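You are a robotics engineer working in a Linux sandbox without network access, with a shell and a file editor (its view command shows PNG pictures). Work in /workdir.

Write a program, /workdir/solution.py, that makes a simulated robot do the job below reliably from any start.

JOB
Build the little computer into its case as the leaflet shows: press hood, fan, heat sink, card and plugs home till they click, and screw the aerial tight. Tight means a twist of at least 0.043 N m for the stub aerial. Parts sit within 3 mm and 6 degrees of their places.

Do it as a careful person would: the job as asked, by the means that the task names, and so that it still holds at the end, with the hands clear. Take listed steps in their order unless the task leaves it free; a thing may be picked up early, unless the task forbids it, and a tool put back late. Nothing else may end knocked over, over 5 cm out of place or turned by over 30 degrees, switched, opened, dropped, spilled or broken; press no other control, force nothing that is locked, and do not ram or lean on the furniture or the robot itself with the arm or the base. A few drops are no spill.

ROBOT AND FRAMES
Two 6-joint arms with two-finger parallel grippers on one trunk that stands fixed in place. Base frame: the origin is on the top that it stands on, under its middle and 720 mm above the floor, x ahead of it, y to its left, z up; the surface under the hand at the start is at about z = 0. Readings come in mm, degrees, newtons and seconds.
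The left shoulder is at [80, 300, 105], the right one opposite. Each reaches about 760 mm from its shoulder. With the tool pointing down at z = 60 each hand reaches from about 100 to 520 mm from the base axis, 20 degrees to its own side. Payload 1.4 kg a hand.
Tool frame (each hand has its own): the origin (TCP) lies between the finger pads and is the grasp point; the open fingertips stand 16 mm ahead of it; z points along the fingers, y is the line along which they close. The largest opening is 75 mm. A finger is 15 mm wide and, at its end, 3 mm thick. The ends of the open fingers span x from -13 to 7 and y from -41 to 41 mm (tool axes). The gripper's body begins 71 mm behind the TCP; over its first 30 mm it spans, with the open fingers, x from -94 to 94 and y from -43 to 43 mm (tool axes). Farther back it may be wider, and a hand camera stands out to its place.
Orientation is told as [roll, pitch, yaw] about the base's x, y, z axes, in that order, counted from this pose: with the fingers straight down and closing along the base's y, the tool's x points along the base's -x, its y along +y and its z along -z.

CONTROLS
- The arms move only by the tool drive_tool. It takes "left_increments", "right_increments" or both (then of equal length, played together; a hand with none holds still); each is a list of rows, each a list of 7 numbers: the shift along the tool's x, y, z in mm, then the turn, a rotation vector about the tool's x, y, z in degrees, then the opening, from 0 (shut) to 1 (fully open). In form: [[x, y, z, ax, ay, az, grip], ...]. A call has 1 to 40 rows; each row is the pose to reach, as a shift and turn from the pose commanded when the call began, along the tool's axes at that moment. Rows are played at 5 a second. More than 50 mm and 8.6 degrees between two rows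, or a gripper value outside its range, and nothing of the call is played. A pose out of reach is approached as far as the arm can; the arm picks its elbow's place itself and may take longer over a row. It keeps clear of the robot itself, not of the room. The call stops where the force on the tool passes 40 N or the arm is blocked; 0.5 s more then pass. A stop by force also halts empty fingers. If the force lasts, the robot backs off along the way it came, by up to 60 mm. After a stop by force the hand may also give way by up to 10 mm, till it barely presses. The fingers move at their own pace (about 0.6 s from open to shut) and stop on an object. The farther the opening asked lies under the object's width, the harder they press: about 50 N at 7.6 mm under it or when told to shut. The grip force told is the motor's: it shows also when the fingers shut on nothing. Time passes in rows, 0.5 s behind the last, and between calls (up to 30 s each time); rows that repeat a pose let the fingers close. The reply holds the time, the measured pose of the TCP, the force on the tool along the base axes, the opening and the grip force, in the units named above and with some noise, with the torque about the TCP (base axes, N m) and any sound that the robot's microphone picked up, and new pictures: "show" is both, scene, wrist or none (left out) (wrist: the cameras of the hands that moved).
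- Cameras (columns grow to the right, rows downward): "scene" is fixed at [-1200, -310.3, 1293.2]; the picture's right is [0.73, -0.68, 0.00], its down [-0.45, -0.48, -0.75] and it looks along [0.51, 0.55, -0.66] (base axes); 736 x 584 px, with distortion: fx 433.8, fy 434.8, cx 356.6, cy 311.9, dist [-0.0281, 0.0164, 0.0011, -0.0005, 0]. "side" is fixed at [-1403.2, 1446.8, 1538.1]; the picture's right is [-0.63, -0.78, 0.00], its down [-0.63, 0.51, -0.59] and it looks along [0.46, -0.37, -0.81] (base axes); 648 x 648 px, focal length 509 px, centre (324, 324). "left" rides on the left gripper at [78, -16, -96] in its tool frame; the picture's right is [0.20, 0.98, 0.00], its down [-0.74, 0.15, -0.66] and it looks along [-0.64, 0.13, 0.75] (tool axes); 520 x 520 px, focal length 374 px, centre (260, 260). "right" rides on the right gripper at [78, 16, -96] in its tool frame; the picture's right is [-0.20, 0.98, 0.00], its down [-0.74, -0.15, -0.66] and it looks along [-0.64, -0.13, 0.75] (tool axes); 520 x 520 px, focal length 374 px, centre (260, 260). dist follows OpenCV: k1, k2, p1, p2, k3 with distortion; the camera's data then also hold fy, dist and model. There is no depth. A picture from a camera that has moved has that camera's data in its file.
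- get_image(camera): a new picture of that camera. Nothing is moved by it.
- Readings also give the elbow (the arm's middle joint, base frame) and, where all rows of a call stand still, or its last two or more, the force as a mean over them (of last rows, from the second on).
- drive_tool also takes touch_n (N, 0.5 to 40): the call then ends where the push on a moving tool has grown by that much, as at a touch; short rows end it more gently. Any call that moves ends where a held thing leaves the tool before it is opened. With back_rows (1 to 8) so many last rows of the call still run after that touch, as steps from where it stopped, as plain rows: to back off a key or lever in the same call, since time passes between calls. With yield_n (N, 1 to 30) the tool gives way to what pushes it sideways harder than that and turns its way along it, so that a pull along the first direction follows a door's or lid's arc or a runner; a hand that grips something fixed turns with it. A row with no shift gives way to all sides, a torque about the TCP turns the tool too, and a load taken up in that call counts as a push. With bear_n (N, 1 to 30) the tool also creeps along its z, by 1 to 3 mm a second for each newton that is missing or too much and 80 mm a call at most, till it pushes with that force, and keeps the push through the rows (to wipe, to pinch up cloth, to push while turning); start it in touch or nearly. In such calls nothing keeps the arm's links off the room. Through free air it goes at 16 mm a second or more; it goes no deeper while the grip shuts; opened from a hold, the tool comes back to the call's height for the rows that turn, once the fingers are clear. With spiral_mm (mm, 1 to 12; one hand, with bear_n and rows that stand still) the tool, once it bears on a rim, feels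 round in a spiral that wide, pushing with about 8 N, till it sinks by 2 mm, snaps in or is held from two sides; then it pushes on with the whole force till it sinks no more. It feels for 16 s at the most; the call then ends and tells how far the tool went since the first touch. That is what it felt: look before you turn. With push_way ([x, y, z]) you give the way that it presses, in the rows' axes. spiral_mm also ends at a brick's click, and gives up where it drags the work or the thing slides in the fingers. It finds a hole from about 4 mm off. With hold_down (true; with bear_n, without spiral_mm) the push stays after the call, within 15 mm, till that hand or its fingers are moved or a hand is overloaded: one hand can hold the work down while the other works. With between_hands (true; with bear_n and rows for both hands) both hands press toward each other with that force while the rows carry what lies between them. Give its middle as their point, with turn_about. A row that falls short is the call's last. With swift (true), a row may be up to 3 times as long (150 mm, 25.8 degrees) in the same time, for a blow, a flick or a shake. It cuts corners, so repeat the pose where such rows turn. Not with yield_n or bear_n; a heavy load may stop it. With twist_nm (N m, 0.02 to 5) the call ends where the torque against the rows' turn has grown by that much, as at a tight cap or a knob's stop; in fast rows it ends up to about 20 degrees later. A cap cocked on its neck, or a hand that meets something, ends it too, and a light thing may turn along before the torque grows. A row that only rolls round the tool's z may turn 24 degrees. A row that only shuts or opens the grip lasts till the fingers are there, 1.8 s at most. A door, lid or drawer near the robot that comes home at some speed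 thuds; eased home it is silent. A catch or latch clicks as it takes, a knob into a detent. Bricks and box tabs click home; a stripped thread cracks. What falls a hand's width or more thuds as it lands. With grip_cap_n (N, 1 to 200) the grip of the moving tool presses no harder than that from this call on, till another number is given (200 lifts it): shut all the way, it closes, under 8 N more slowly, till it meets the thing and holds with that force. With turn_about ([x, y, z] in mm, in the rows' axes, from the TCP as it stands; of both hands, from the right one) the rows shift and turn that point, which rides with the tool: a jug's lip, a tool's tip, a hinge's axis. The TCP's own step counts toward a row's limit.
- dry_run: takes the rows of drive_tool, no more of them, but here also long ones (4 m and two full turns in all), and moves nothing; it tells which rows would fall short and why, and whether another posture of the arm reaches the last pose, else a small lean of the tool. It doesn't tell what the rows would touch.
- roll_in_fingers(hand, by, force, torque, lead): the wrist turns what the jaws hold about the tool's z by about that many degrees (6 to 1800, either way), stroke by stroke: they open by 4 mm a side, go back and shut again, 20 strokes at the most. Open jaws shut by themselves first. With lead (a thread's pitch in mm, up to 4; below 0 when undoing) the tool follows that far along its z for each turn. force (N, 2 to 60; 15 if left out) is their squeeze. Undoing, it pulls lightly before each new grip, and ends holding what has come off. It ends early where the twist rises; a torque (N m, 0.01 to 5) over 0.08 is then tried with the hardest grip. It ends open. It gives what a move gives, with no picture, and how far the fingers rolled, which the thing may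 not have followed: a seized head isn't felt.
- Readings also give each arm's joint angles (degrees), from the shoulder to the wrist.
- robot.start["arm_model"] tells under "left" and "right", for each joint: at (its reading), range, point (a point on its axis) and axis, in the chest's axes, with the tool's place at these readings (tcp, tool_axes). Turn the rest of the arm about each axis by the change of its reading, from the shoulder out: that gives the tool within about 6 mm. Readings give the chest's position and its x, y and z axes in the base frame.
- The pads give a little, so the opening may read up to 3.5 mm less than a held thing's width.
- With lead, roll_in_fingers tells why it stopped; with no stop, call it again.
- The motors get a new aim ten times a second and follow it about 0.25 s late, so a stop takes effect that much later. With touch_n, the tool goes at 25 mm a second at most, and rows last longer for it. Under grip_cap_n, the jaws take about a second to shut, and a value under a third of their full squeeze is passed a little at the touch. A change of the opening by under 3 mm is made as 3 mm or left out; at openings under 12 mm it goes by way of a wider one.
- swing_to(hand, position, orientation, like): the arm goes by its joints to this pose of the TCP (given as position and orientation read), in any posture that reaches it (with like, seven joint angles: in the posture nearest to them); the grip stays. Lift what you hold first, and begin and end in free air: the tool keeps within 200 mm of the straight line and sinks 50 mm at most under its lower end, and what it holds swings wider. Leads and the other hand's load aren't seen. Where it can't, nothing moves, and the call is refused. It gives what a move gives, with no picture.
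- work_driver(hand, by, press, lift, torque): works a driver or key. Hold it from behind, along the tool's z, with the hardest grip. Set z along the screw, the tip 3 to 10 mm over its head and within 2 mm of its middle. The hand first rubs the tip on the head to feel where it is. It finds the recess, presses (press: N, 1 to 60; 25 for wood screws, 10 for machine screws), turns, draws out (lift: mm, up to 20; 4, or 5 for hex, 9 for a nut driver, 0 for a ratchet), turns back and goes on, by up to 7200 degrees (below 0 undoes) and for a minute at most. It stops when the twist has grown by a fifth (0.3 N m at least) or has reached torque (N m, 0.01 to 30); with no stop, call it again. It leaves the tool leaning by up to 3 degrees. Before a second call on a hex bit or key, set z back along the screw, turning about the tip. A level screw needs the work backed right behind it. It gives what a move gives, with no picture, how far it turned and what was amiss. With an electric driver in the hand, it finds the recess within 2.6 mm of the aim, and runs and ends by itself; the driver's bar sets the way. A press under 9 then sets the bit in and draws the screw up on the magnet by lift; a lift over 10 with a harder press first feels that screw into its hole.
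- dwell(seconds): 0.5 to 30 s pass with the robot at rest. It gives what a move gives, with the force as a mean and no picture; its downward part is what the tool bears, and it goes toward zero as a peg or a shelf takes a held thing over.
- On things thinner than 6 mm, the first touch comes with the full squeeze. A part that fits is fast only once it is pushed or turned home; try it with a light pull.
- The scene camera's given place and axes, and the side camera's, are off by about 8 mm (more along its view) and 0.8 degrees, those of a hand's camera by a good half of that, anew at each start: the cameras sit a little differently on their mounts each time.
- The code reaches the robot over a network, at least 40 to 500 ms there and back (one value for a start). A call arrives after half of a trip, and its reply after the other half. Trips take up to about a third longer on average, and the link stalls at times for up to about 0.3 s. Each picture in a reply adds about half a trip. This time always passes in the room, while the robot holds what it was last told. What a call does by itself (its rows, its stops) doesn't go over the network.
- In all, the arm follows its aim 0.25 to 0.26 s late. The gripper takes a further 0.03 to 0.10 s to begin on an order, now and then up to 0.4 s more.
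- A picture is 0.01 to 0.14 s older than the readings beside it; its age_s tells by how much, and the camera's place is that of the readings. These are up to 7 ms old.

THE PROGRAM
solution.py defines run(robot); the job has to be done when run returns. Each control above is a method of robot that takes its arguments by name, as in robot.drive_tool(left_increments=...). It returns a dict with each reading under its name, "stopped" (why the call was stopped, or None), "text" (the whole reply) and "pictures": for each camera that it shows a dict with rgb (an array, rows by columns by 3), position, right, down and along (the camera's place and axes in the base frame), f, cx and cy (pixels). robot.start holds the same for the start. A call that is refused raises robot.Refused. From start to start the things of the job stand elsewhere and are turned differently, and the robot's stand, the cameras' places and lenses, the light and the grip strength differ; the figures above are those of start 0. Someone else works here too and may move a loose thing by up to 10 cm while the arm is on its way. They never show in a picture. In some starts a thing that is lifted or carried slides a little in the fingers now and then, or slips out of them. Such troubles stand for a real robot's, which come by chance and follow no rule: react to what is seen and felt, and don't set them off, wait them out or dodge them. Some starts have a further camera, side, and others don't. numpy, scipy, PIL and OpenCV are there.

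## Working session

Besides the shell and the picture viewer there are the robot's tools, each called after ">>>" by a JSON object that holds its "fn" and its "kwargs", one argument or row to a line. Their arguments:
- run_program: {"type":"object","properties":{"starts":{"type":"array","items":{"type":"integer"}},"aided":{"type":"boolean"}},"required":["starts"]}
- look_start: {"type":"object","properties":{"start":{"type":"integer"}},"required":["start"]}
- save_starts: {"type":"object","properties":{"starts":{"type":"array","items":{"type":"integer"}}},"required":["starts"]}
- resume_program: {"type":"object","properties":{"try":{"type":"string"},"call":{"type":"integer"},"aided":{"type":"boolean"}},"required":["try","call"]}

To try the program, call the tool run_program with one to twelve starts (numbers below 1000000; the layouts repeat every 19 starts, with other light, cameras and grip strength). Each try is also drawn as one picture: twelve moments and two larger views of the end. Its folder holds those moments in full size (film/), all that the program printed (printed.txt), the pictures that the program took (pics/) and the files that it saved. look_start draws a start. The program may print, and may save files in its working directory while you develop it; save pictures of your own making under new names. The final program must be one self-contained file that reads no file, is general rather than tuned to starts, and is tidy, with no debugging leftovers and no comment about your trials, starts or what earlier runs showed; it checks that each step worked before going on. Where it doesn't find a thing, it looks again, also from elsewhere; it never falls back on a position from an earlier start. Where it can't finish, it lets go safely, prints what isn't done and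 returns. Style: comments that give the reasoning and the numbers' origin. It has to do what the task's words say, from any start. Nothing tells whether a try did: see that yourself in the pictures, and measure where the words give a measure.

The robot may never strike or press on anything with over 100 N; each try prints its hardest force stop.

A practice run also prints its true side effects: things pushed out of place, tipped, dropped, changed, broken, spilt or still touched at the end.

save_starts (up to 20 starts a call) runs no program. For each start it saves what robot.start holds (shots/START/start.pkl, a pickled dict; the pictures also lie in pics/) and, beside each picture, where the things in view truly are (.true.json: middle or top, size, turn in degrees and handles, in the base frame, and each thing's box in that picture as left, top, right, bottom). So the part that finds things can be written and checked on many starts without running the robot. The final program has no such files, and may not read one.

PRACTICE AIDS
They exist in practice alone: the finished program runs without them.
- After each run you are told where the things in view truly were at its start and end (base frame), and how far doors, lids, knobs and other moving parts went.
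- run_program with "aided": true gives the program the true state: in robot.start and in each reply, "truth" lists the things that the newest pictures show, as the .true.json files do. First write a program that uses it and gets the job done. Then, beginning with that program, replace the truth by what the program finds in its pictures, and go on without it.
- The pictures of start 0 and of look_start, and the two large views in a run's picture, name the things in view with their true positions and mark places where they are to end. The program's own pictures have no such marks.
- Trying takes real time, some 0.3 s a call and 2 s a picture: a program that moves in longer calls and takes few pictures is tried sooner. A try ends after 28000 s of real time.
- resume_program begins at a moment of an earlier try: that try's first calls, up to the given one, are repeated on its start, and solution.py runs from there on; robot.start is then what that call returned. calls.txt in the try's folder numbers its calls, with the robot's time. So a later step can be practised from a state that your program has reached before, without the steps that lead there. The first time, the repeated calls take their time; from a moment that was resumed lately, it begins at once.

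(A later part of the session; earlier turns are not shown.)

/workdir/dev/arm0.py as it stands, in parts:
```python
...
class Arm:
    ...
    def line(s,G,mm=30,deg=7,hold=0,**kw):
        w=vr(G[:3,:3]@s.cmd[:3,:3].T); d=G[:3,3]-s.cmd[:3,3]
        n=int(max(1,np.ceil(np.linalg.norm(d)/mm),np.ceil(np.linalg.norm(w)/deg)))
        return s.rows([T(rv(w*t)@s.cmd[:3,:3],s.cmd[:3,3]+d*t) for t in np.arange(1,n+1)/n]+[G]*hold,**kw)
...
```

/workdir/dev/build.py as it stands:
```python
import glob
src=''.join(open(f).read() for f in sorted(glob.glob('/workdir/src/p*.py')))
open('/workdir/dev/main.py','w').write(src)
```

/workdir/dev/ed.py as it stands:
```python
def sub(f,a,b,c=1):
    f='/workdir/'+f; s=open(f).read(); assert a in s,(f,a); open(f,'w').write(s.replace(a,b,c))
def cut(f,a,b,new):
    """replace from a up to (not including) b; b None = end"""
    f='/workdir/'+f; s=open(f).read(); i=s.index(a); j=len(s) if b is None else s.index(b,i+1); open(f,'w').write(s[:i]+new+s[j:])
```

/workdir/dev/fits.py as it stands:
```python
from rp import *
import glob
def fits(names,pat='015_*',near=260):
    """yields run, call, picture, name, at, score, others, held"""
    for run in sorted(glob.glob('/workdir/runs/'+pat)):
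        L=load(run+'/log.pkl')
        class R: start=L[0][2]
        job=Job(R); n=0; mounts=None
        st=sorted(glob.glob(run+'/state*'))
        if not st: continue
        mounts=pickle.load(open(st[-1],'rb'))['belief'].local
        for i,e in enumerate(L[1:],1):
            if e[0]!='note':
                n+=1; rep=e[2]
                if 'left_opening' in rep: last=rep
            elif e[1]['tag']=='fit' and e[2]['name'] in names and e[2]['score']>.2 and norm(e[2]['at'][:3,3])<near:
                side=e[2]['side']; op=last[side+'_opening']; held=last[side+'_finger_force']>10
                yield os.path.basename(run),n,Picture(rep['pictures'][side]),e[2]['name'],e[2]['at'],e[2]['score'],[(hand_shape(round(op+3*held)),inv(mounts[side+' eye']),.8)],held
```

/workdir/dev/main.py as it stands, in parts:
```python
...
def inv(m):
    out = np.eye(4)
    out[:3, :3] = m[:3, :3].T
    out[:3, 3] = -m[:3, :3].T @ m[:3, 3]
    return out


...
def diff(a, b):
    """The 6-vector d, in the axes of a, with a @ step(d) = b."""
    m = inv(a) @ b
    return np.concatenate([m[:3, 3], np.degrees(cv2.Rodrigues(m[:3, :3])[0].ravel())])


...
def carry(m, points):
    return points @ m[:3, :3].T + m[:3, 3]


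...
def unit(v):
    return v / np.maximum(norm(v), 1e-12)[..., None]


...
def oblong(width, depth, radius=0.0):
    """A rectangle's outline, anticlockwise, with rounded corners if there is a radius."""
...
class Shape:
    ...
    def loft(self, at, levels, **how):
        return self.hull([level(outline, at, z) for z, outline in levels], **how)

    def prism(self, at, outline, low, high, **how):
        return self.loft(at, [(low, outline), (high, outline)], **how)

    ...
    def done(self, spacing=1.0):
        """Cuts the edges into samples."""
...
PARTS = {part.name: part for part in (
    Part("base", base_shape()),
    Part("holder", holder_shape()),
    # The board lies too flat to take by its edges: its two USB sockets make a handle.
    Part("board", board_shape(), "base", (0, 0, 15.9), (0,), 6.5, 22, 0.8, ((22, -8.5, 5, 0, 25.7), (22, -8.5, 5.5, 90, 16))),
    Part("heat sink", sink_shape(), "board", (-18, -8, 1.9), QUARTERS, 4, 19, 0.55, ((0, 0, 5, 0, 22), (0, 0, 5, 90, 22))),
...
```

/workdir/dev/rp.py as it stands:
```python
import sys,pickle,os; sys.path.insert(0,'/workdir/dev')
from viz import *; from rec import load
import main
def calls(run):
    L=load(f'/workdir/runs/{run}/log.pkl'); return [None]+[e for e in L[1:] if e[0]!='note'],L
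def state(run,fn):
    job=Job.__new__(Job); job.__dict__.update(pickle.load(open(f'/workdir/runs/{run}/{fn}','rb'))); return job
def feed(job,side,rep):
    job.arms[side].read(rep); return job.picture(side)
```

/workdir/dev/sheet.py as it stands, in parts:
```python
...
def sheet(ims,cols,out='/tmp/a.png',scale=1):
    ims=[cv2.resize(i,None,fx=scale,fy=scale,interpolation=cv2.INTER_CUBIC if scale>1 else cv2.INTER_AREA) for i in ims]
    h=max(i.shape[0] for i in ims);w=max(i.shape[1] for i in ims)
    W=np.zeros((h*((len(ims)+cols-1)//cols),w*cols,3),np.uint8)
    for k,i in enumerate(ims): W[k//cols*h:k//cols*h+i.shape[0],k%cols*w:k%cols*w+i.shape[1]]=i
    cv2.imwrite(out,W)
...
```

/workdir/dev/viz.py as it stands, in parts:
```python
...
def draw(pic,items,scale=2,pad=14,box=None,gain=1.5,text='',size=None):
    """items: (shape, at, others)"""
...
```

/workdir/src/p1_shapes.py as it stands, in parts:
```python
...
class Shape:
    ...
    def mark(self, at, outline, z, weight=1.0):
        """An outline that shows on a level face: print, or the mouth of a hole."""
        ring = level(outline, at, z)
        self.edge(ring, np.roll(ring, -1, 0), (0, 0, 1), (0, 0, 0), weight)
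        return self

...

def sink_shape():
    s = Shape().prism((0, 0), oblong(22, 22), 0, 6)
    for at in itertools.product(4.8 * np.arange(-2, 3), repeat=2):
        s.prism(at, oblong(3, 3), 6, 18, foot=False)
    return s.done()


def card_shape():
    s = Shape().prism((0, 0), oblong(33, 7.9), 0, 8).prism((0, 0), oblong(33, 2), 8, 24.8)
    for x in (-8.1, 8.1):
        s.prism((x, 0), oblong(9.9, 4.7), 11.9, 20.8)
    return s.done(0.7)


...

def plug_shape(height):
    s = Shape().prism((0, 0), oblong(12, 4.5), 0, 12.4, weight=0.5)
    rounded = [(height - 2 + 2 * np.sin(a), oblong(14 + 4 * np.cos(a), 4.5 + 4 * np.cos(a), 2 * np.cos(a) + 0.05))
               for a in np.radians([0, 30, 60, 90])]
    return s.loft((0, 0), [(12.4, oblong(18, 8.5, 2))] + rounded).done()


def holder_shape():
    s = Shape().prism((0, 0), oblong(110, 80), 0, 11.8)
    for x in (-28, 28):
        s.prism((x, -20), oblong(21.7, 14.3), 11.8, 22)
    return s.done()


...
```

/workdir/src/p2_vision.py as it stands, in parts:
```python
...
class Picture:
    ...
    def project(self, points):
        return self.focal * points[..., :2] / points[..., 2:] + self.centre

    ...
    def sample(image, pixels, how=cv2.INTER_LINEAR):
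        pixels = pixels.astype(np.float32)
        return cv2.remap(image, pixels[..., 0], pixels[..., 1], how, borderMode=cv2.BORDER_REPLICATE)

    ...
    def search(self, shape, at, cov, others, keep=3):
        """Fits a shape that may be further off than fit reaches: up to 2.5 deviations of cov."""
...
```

View /tmp/a.png

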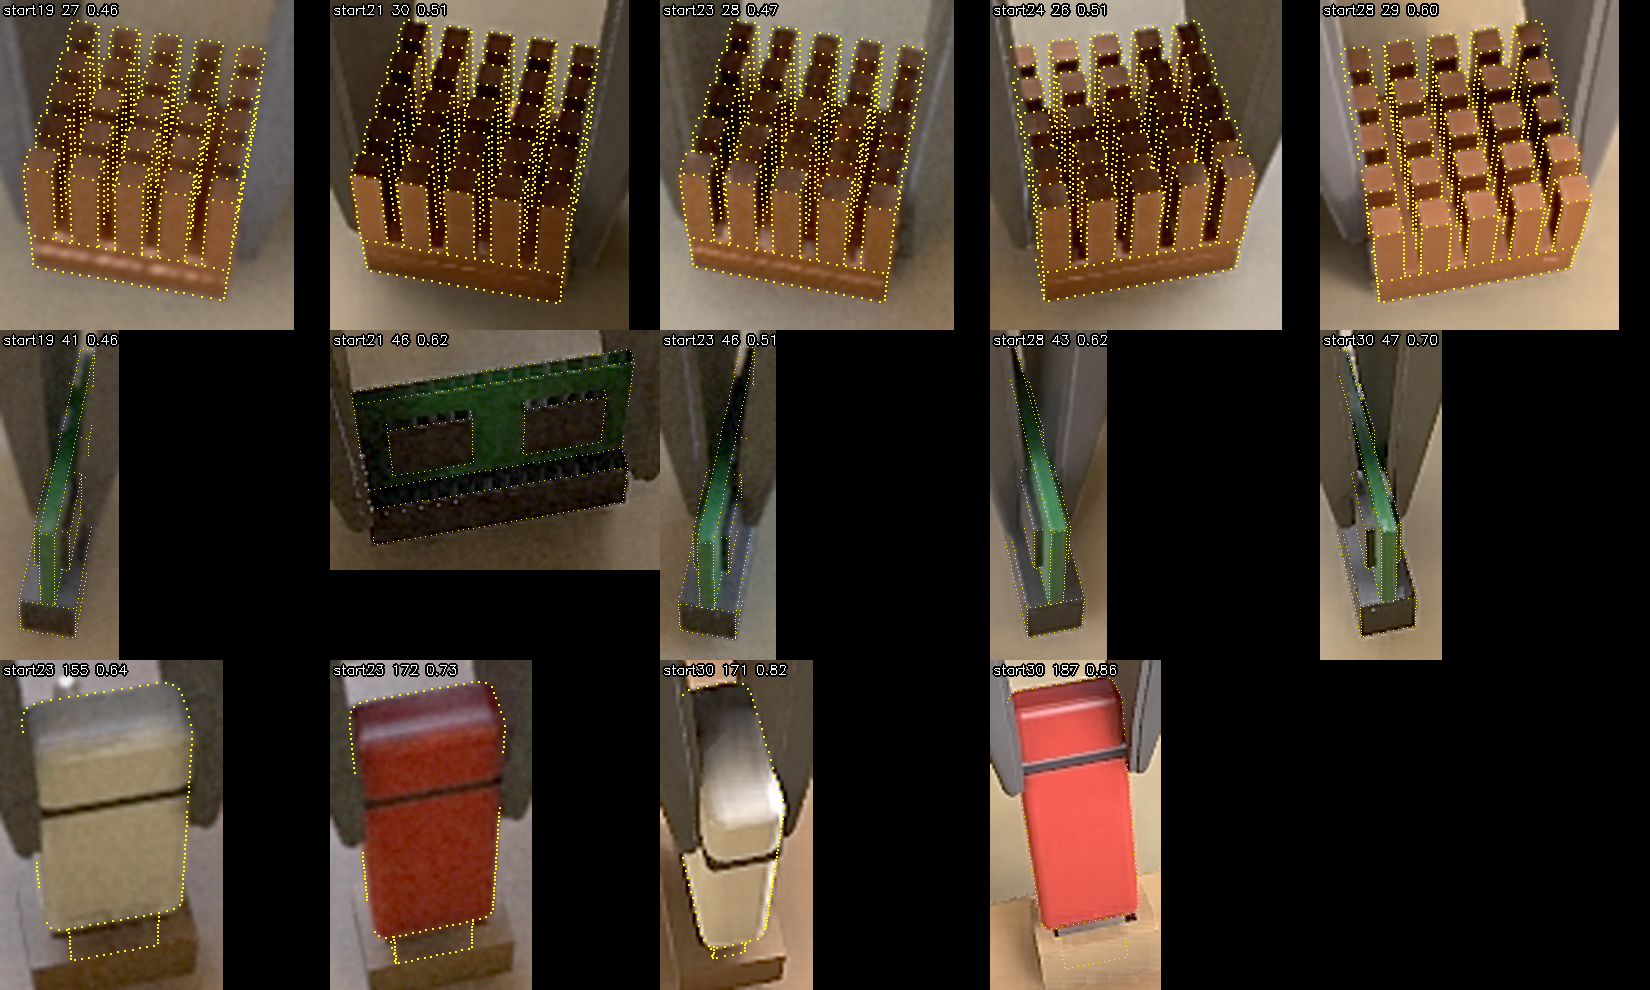

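```bash
cd /workdir/dev; cat > _t.py <<'E'
from fits import *
def plug(height,w=18,t=8.5,r=2,rt=2,rb=1.5,z0=12.4,seam=9,sw=1,sp=.2,wt=1):
    s = Shape().prism((0, 0), oblong(12, 4.5), 0, z0, weight=0.5)
    def ring(inset): return oblong(w-2*inset,t-2*inset,max(r-inset,.05))
    lv=[(z0+rb-rb*np.cos(a),ring(rb-rb*np.sin(a))) for a in np.radians([0,30,60,90])]+[(height-rt+rt*np.sin(a),ring(rt-rt*np.cos(a))) for a in np.radians([0,30,60,90])]
    s.loft((0,0),lv)
    if wt: s.prism((0,0),ring(-sp),height-seam-sw/2,height-seam+sw/2,solid=False,weight=wt)
    return s.done()
D=[]; seen={}
for run,n,pic,name,at,sc,oth,held in list(fits(['stick','receiver'],'015_*'))+list(fits(['stick','receiver'],'01[134]_*')):
    k=(run,name,held); seen[k]=seen.get(k,0)+1
    if sc>.55 and seen[k] in ((2,3,4) if held else (1,2,3)): D.append((run,n,pic,name,at,oth,held))
print(len(D),{(d[0],d[3]) for d in D})
cov=np.diag(np.square([2,2,2,1,1,1.5]))
def ev(p,show=False):
    q=dict(p); hr,hs=q.pop('hr'),q.pop('hs'); sr,ss=q.pop('sr'),q.pop('ss')
    sh={'receiver':plug(hr,seam=sr,**q),'stick':plug(hs,seam=ss,**q)}
    F=[pic.fit(sh[name],at,at,cov,oth) for run,n,pic,name,at,oth,held in D]
    if show: return sh,F
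    return np.mean([f.score for f in F])
p=dict(hr=49.3,hs=57.3,sr=10,ss=11,w=18,t=8.5,r=2,rt=2,rb=1.5,z0=12.4,sw=1,sp=.2)
for k in('sr','ss'):
    v=np.arange(6,16,.7); sc=[ev({**p,k:x}) for x in v]; p[k]=v[np.argmax(sc)]
best=ev(p)
for st in(.5,.25,.12):
    for k in ('sr','ss','t','r','rt','rb','z0','sw','sp','w'):
        for sg in(1,-1):
            while True:
                q={**p,k:p[k]+sg*st}
                if q['sw']<.3 or q['rb']<.1 or max(q['rt'],q['rb'],q['r'])>4.1 or not 17.7<q['w']<18.1: break
                s=ev(q)
                if s>best+1e-3: p,best=q,s
                else: break
    print(round(best,3),{k:round(float(v),2) for k,v in p.items()})
sh,F=ev(p,True)
print(np.array([diff(d[4],f.at)[:3] for d,f in zip(D,F) if not d[6]]).round(1).tolist())
sheet([draw(d[2],[(sh[d[3]],f.at,d[5])],size=330,pad=8,text=f'{d[0][4:]} {d[1]} {f.score:.2f}') for d,f in list(zip(D,F))[2::3][:10]],5)
E
python _t.py
```

```text
Traceback (most recent call last):
  File "/workdir/dev/_t.py", line 10, in <module>
    for run,n,pic,name,at,sc,oth,held in list(fits(['stick','receiver'],'015_*'))+list(fits(['stick','receiver'],'01[134]_*')):
                                                                                  ~~~~^^^^^^^^^^^^^^^^^^^^^^^^^^^^^^^^^^^^^^^^
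  File "/workdir/dev/fits.py", line 8, in fits
    job=Job(R); n=0; mounts=None
  File "/workdir/dev/main.py", line 1059, in __init__
    super().__init__(robot)
    ~~~~~~~~~~~~~~~~^^^^^^^
  File "/workdir/dev/main.py", line 839, in __init__
    self.belief = Belief(self.arms)
                  ~~~~~~^^^^^^^^^^^
  File "/workdir/dev/main.py", line 683, in __init__
    camera = arm.robot.start["pictures"][side]
             ~~~~~~~~~~~~~~~~~~~~~~~~~~~^^^^^^
KeyError: 'left'
```

View /tmp/a.png

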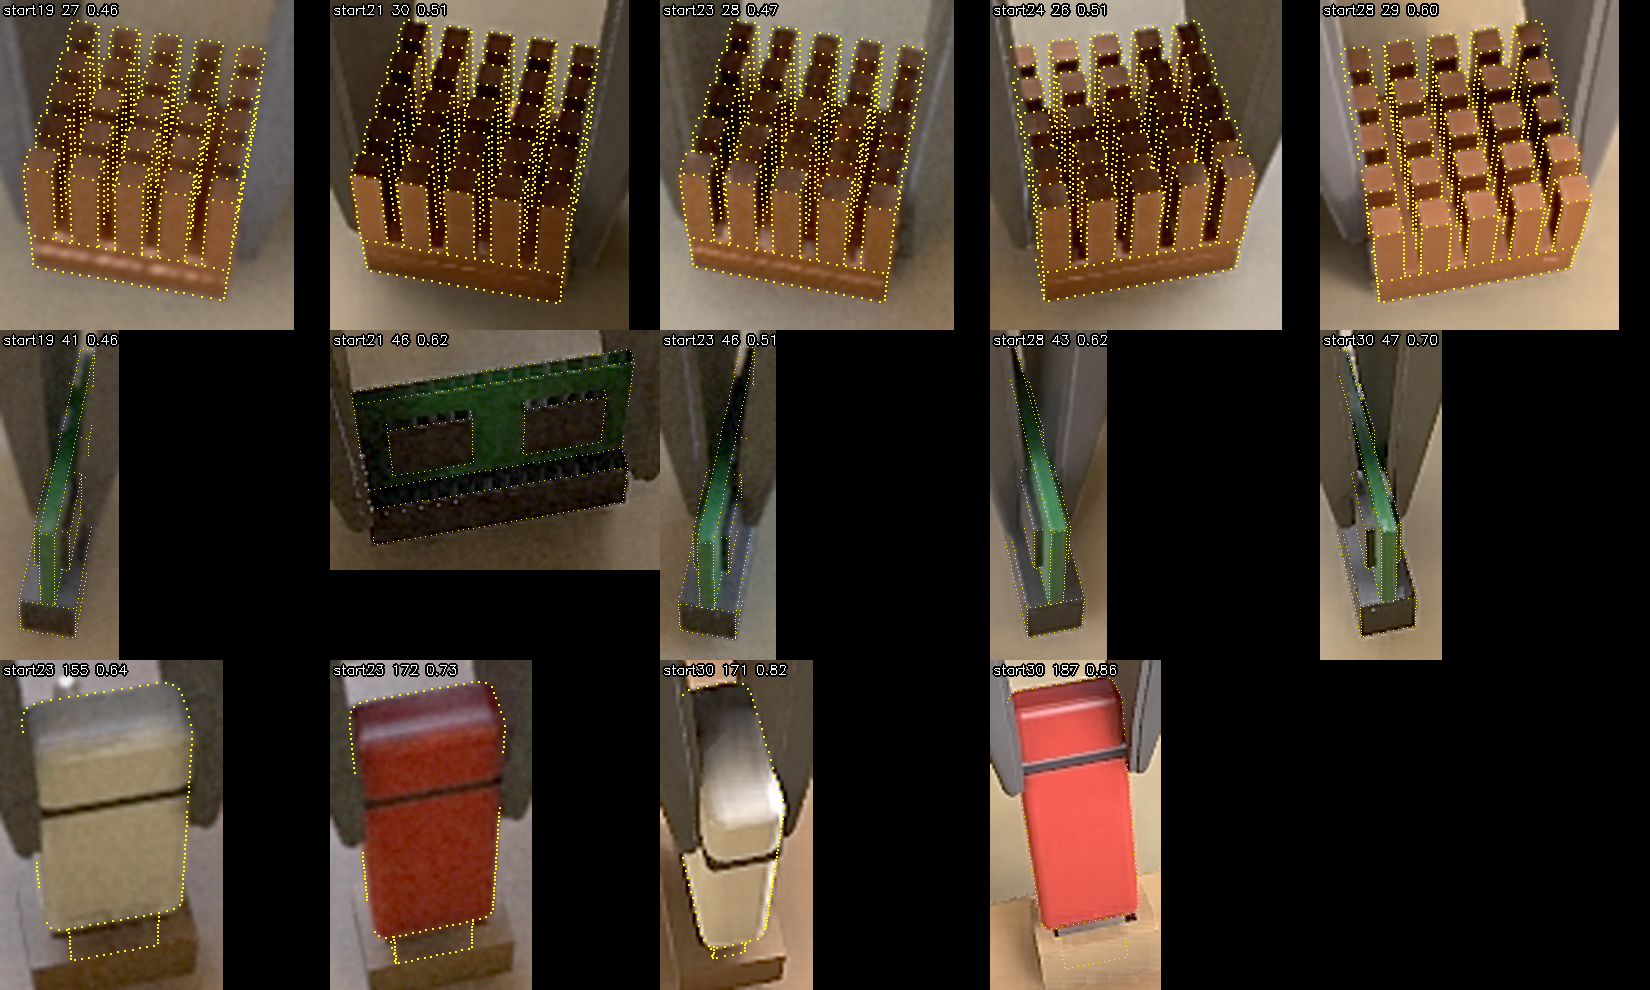

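```bash
cd /workdir/dev; sed -i 's/        class R: start=L\[0\]\[2\]//; s/job=Job(R); n=0/n=0/' fits.py; python _t.py
```

```text
23 {('015_start30', 'stick'), ('015_start23', 'receiver'), ('015_start30', 'receiver'), ('015_start23', 'stick')}
0.76 {'hr': 49.3, 'hs': 57.3, 'sr': 10.2, 'ss': 9.5, 'w': 18.0, 't': 8.5, 'r': 2.0, 'rt': 2.0, 'rb': 0.5, 'z0': 12.4, 'sw': 0.5, 'sp': -0.3}
0.768 {'hr': 49.3, 'hs': 57.3, 'sr': 10.2, 'ss': 9.5, 'w': 18.0, 't': 8.5, 'r': 2.0, 'rt': 2.0, 'rb': 0.5, 'z0': 11.65, 'sw': 0.5, 'sp': -0.3}
0.768 {'hr': 49.3, 'hs': 57.3, 'sr': 10.2, 'ss': 9.5, 'w': 18.0, 't': 8.5, 'r': 2.0, 'rt': 2.0, 'rb': 0.5, 'z0': 11.65, 'sw': 0.5, 'sp': -0.3}
[[-0.0, -0.0, 0.5], [0.7, 1.5, -3.2], [0.7, 1.0, -1.8], [0.2, 0.6, -1.1], [0.1, 0.5, -1.0], [0.1, 0.4, -0.4], [0.1, -0.0, 1.2], [0.0, 0.0, 0.3], [-0.0, 0.0, 0.5], [-0.1, -0.7, -0.4], [-0.1, -0.7, -0.2], [-0.1, -0.8, -0.4]]
```

```bash
cd /workdir/dev; cat > _t2.py <<'E'
from fits import *
ims=[]; seen={}
for run,n,pic,name,at,sc,oth,held in fits(['stick','receiver'],'015_*'):
    k=(run,name,held); seen[k]=seen.get(k,0)+1
    if seen[k] not in ((2,4) if held else (2,)): continue
    eye=inv(at)[:3,3]; s=12
    Z,U=np.meshgrid(62-np.arange(0,66,1/s),np.arange(-13,13,1/s),indexing='ij')
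    P=np.stack([U,0*U+4.25*np.sign(eye[1]),Z],-1) if abs(eye[1])>abs(eye[0]) else np.stack([0*U+9*np.sign(eye[0]),U,Z],-1)
    im=pic.sample(pic.rgb,pic.project(carry(at,P)),cv2.INTER_CUBIC)[...,::-1]; im=np.ascontiguousarray((255*(im/255.)**.7).astype(np.uint8))[:,int(2*s):int(24*s)].copy()
    for z in range(0,62,2):
        cv2.line(im,(0,(62-z)*s),(14 if z%10 else 34,(62-z)*s),(0,255,255),1)
        if z%10==0: cv2.putText(im,str(z),(2,(62-z)*s-3),0,.45,(0,255,255),1)
    for u in(-9,-6,6,9): im[::8,int((u+11)*s)]=(255,255,0)
    cv2.putText(im,f'{run[9:]} {n}',(60,14),0,.45,(255,255,255),1); ims.append(im)
sheet([ims[i] for i in (1,4,6,7,9,10,11)],7,scale=.9)
E
python _t2.py
```

```text
(no output)
```

View /tmp/a.png

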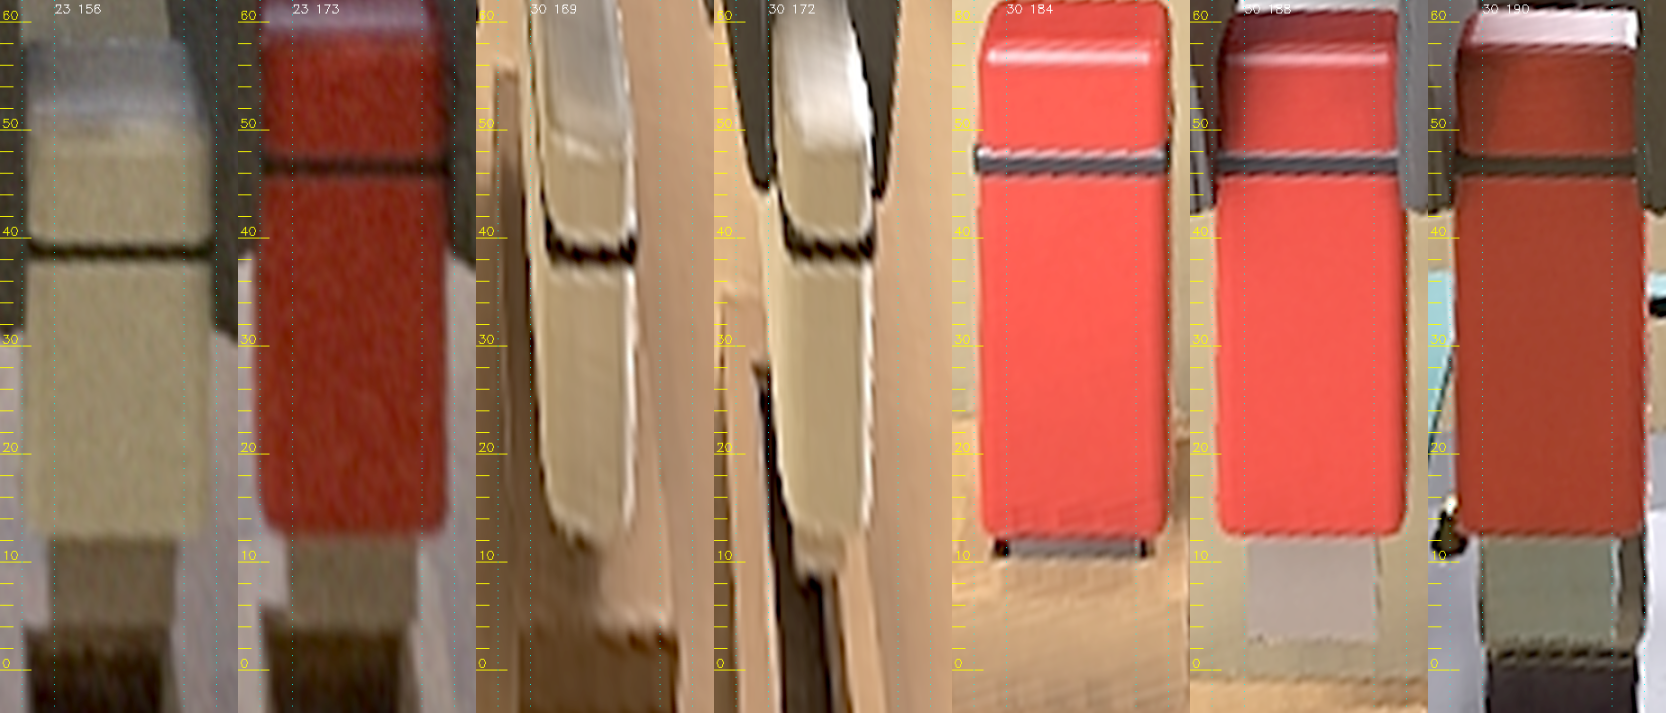

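```bash
cd /workdir/dev; cat > _e.py <<'E'
from ed import *
cut('src/p1_shapes.py','def plug_shape','def holder_shape','''def plug_shape(height):
    """A metal end, a body with edges rounded by 2 mm, and a dark band that stands a little proud."""
    arc = [(2 * np.sin(a), oblong(13.6 + 4 * np.cos(a), 4 + 4 * np.cos(a), 2 * np.cos(a) + 0.05)) for a in np.radians([0, 30, 60, 90])]
    s = Shape().prism((0, 0), oblong(12, 4.5), 0, 11.5, weight=0.5)
    s.loft((0, 0), [(13.4 - z, outline) for z, outline in arc[::-1]] + [(height - 2 + z, outline) for z, outline in arc])
    return s.prism((0, 0), oblong(18, 8.4, 2), height - 11.2, height - 9.6, solid=False, weight=0.6).done()


''')
cut('src/p1_shapes.py','def sink_shape','def card_shape','''def sink_shape():
    """A plate with 25 fins; the inner ones stand in each other's shade, and show only their tops."""
    s = Shape().prism((0, 0), oblong(22, 22), 0, 6, weight=0).mark((0, 0), oblong(22, 22), 0)
    for at in itertools.product(4.8 * np.arange(-2, 3), repeat=2):
        s.prism(at, oblong(3, 3), 6, 18, foot=False, edges=max(np.abs(at)) > 9, weight=0.5).mark(at, oblong(3, 3), 18, 0.5)
    return s.done()


''')
E
python _e.py; python build.py; cat > _t.py <<'E'
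from fits import *
cov=np.diag(np.square([2,2,2,1,1,1.5])); out={}
for run,n,pic,name,at,sc,oth,held in fits(['stick','receiver','heat sink'],'015_*',500):
    f=pic.search(PARTS[name].shape,at,cov,oth); ray=unit(inv(at)[:3,3])
    out.setdefault((name,run[9:],held),[]).append((sc,f.score,diff(at,f.at)[:3]@ray))
for k,v in out.items(): print(k,len(v),np.median(v,0),np.min(v,0)[:2])
E
python _t.py
```

```text
('heat sink', '19', True) 9 [ 0.44  0.5  -0.14] [0.33 0.38]
('heat sink', '19', False) 4 [ 0.51  0.59 -0.2 ] [0.49 0.58]
('heat sink', '21', True) 11 [ 0.57  0.69 -0.08] [0.5  0.57]
('heat sink', '21', False) 4 [0.62 0.75 0.11] [0.54 0.64]
('heat sink', '23', True) 14 [ 0.46  0.52 -0.16] [0.38 0.4 ]
('heat sink', '23', False) 5 [ 0.56  0.66 -0.07] [0.5  0.58]
('receiver', '23', False) 5 [0.61 0.61 4.32] [0.58 0.58]
('receiver', '23', True) 11 [0.84 0.8  3.43] [0.53 0.58]
('stick', '23', False) 3 [0.82 0.76 3.37] [0.74 0.7 ]
('stick', '23', True) 20 [0.81 0.56 3.01] [0.7  0.38]
('heat sink', '24', True) 10 [ 0.56  0.66 -0.03] [0.35 0.38]
('heat sink', '24', False) 4 [0.6  0.69 0.  ] [0.58 0.67]
('heat sink', '28', True) 10 [ 0.59  0.69 -0.02] [0.38 0.43]
('heat sink', '28', False) 5 [ 0.64  0.71 -0.03] [0.6  0.67]
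('heat sink', '30', True) 8 [ 0.53  0.6  -0.08] [0.52 0.57]
('heat sink', '30', False) 6 [0.63 0.71 0.09] [0.58 0.69]
('receiver', '30', False) 4 [0.82 0.73 2.98] [0.77 0.71]
('receiver', '30', True) 9 [0.84 0.75 1.8 ] [0.75 0.7 ]
('stick', '30', False) 5 [0.88 0.8  3.51] [0.71 0.64]
('stick', '30', True) 7 [0.82 0.77 2.56] [0.77 0.64]
```

```bash
cd /workdir/dev; cat > _t.py <<'E'
from fits import *
def plug(height,w,t,zb,s0,s1,wt,top=0):
    arc = [(2 * np.sin(a), oblong(w-4 + 4 * np.cos(a), t-4 + 4 * np.cos(a), 2 * np.cos(a) + 0.05)) for a in np.radians([0, 30, 60, 90])]
    s = Shape().prism((0, 0), oblong(12, 4.5), 0, zb-1.9, weight=0.5)
    s.loft((0, 0), [(zb - z, outline) for z, outline in arc[::-1]] + [(height+top - 2 + z, outline) for z, outline in arc])
    return s.prism((0, 0), oblong(w+.4, t+.4, 2), height - s0, height - s1, solid=False, weight=wt).done()
D=[]; seen={}
for run,n,pic,name,at,sc,oth,held in fits(['stick','receiver'],'015_*'):
    k=(run,name,held); seen[k]=seen.get(k,0)+1
    if seen[k] in ((2,3) if held else (1,2,3)): D.append((run,n,pic,name,at,oth,held))
cov=np.diag(np.square([2,2,2,1,1,1.5]))
for p in [(17.6,8,13.4,11.2,9.6,.6),(17.9,8.3,13.4,11.2,9.6,.6),(17.9,8.3,12.9,11.2,9.6,.6),(17.9,8.3,12.4,11.2,9.6,.6),(17.9,8.3,12.9,10.8,9.6,.6),(17.9,8.3,12.9,10.6,9.4,.6),(18,8.5,12.9,10.8,9.6,.6),(18,8.5,12.4,10.6,9.4,.6),(18,8.5,12.9,10.8,9.6,0)]:
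    sh={'receiver':plug(49.3,*p),'stick':plug(57.3,*p)}; out={}
    for run,n,pic,name,at,oth,held in D:
        f=pic.fit(sh[name],at,at,cov,oth); out.setdefault((run,name,held),[]).append((f.score,diff(at,f.at)[:3]@unit(inv(at)[:3,3])))
    m=np.array([np.mean(v,0) for v in out.values()]); print(p,m[:,0].mean().round(3),m[:,1].round(1))
E
python _t.py
```

```text
(17.6, 8, 13.4, 11.2, 9.6, 0.6) 0.711 [3.3 0.4 3.4 3.  2.5 2.  3.6 2.8]
(17.9, 8.3, 13.4, 11.2, 9.6, 0.6) 0.72 [ 2.2 -0.4  1.3  0.7  1.8  0.4  1.4  1.2]
(17.9, 8.3, 12.9, 11.2, 9.6, 0.6) 0.725 [ 1.9 -0.1  1.1  0.6  1.6  0.2  1.1  0.7]
(17.9, 8.3, 12.4, 11.2, 9.6, 0.6) 0.727 [ 1.5 -1.   0.8  0.6  0.8  0.1  0.8  0.3]
(17.9, 8.3, 12.9, 10.8, 9.6, 0.6) 0.706 [ 1.7 -0.1  0.7  0.6  2.5  0.8  1.1  0.7]
(17.9, 8.3, 12.9, 10.6, 9.4, 0.6) 0.699 [0.  0.1 0.8 0.8 1.1 1.1 1.2 1.1]
(18, 8.5, 12.9, 10.8, 9.6, 0.6) 0.716 [ 0.8  0.8 -0.3 -0.8  3.2  0.8  0.1 -0.1]
(18, 8.5, 12.4, 10.6, 9.4, 0.6) 0.705 [ 0.4 -0.9 -0.3 -0.5  1.3  0.1  0.1 -0.2]
(18, 8.5, 12.9, 10.8, 9.6, 0) 0.754 [-1.3  1.1 -0.8 -0.5  1.1  1.2 -0.5 -0.3]
```

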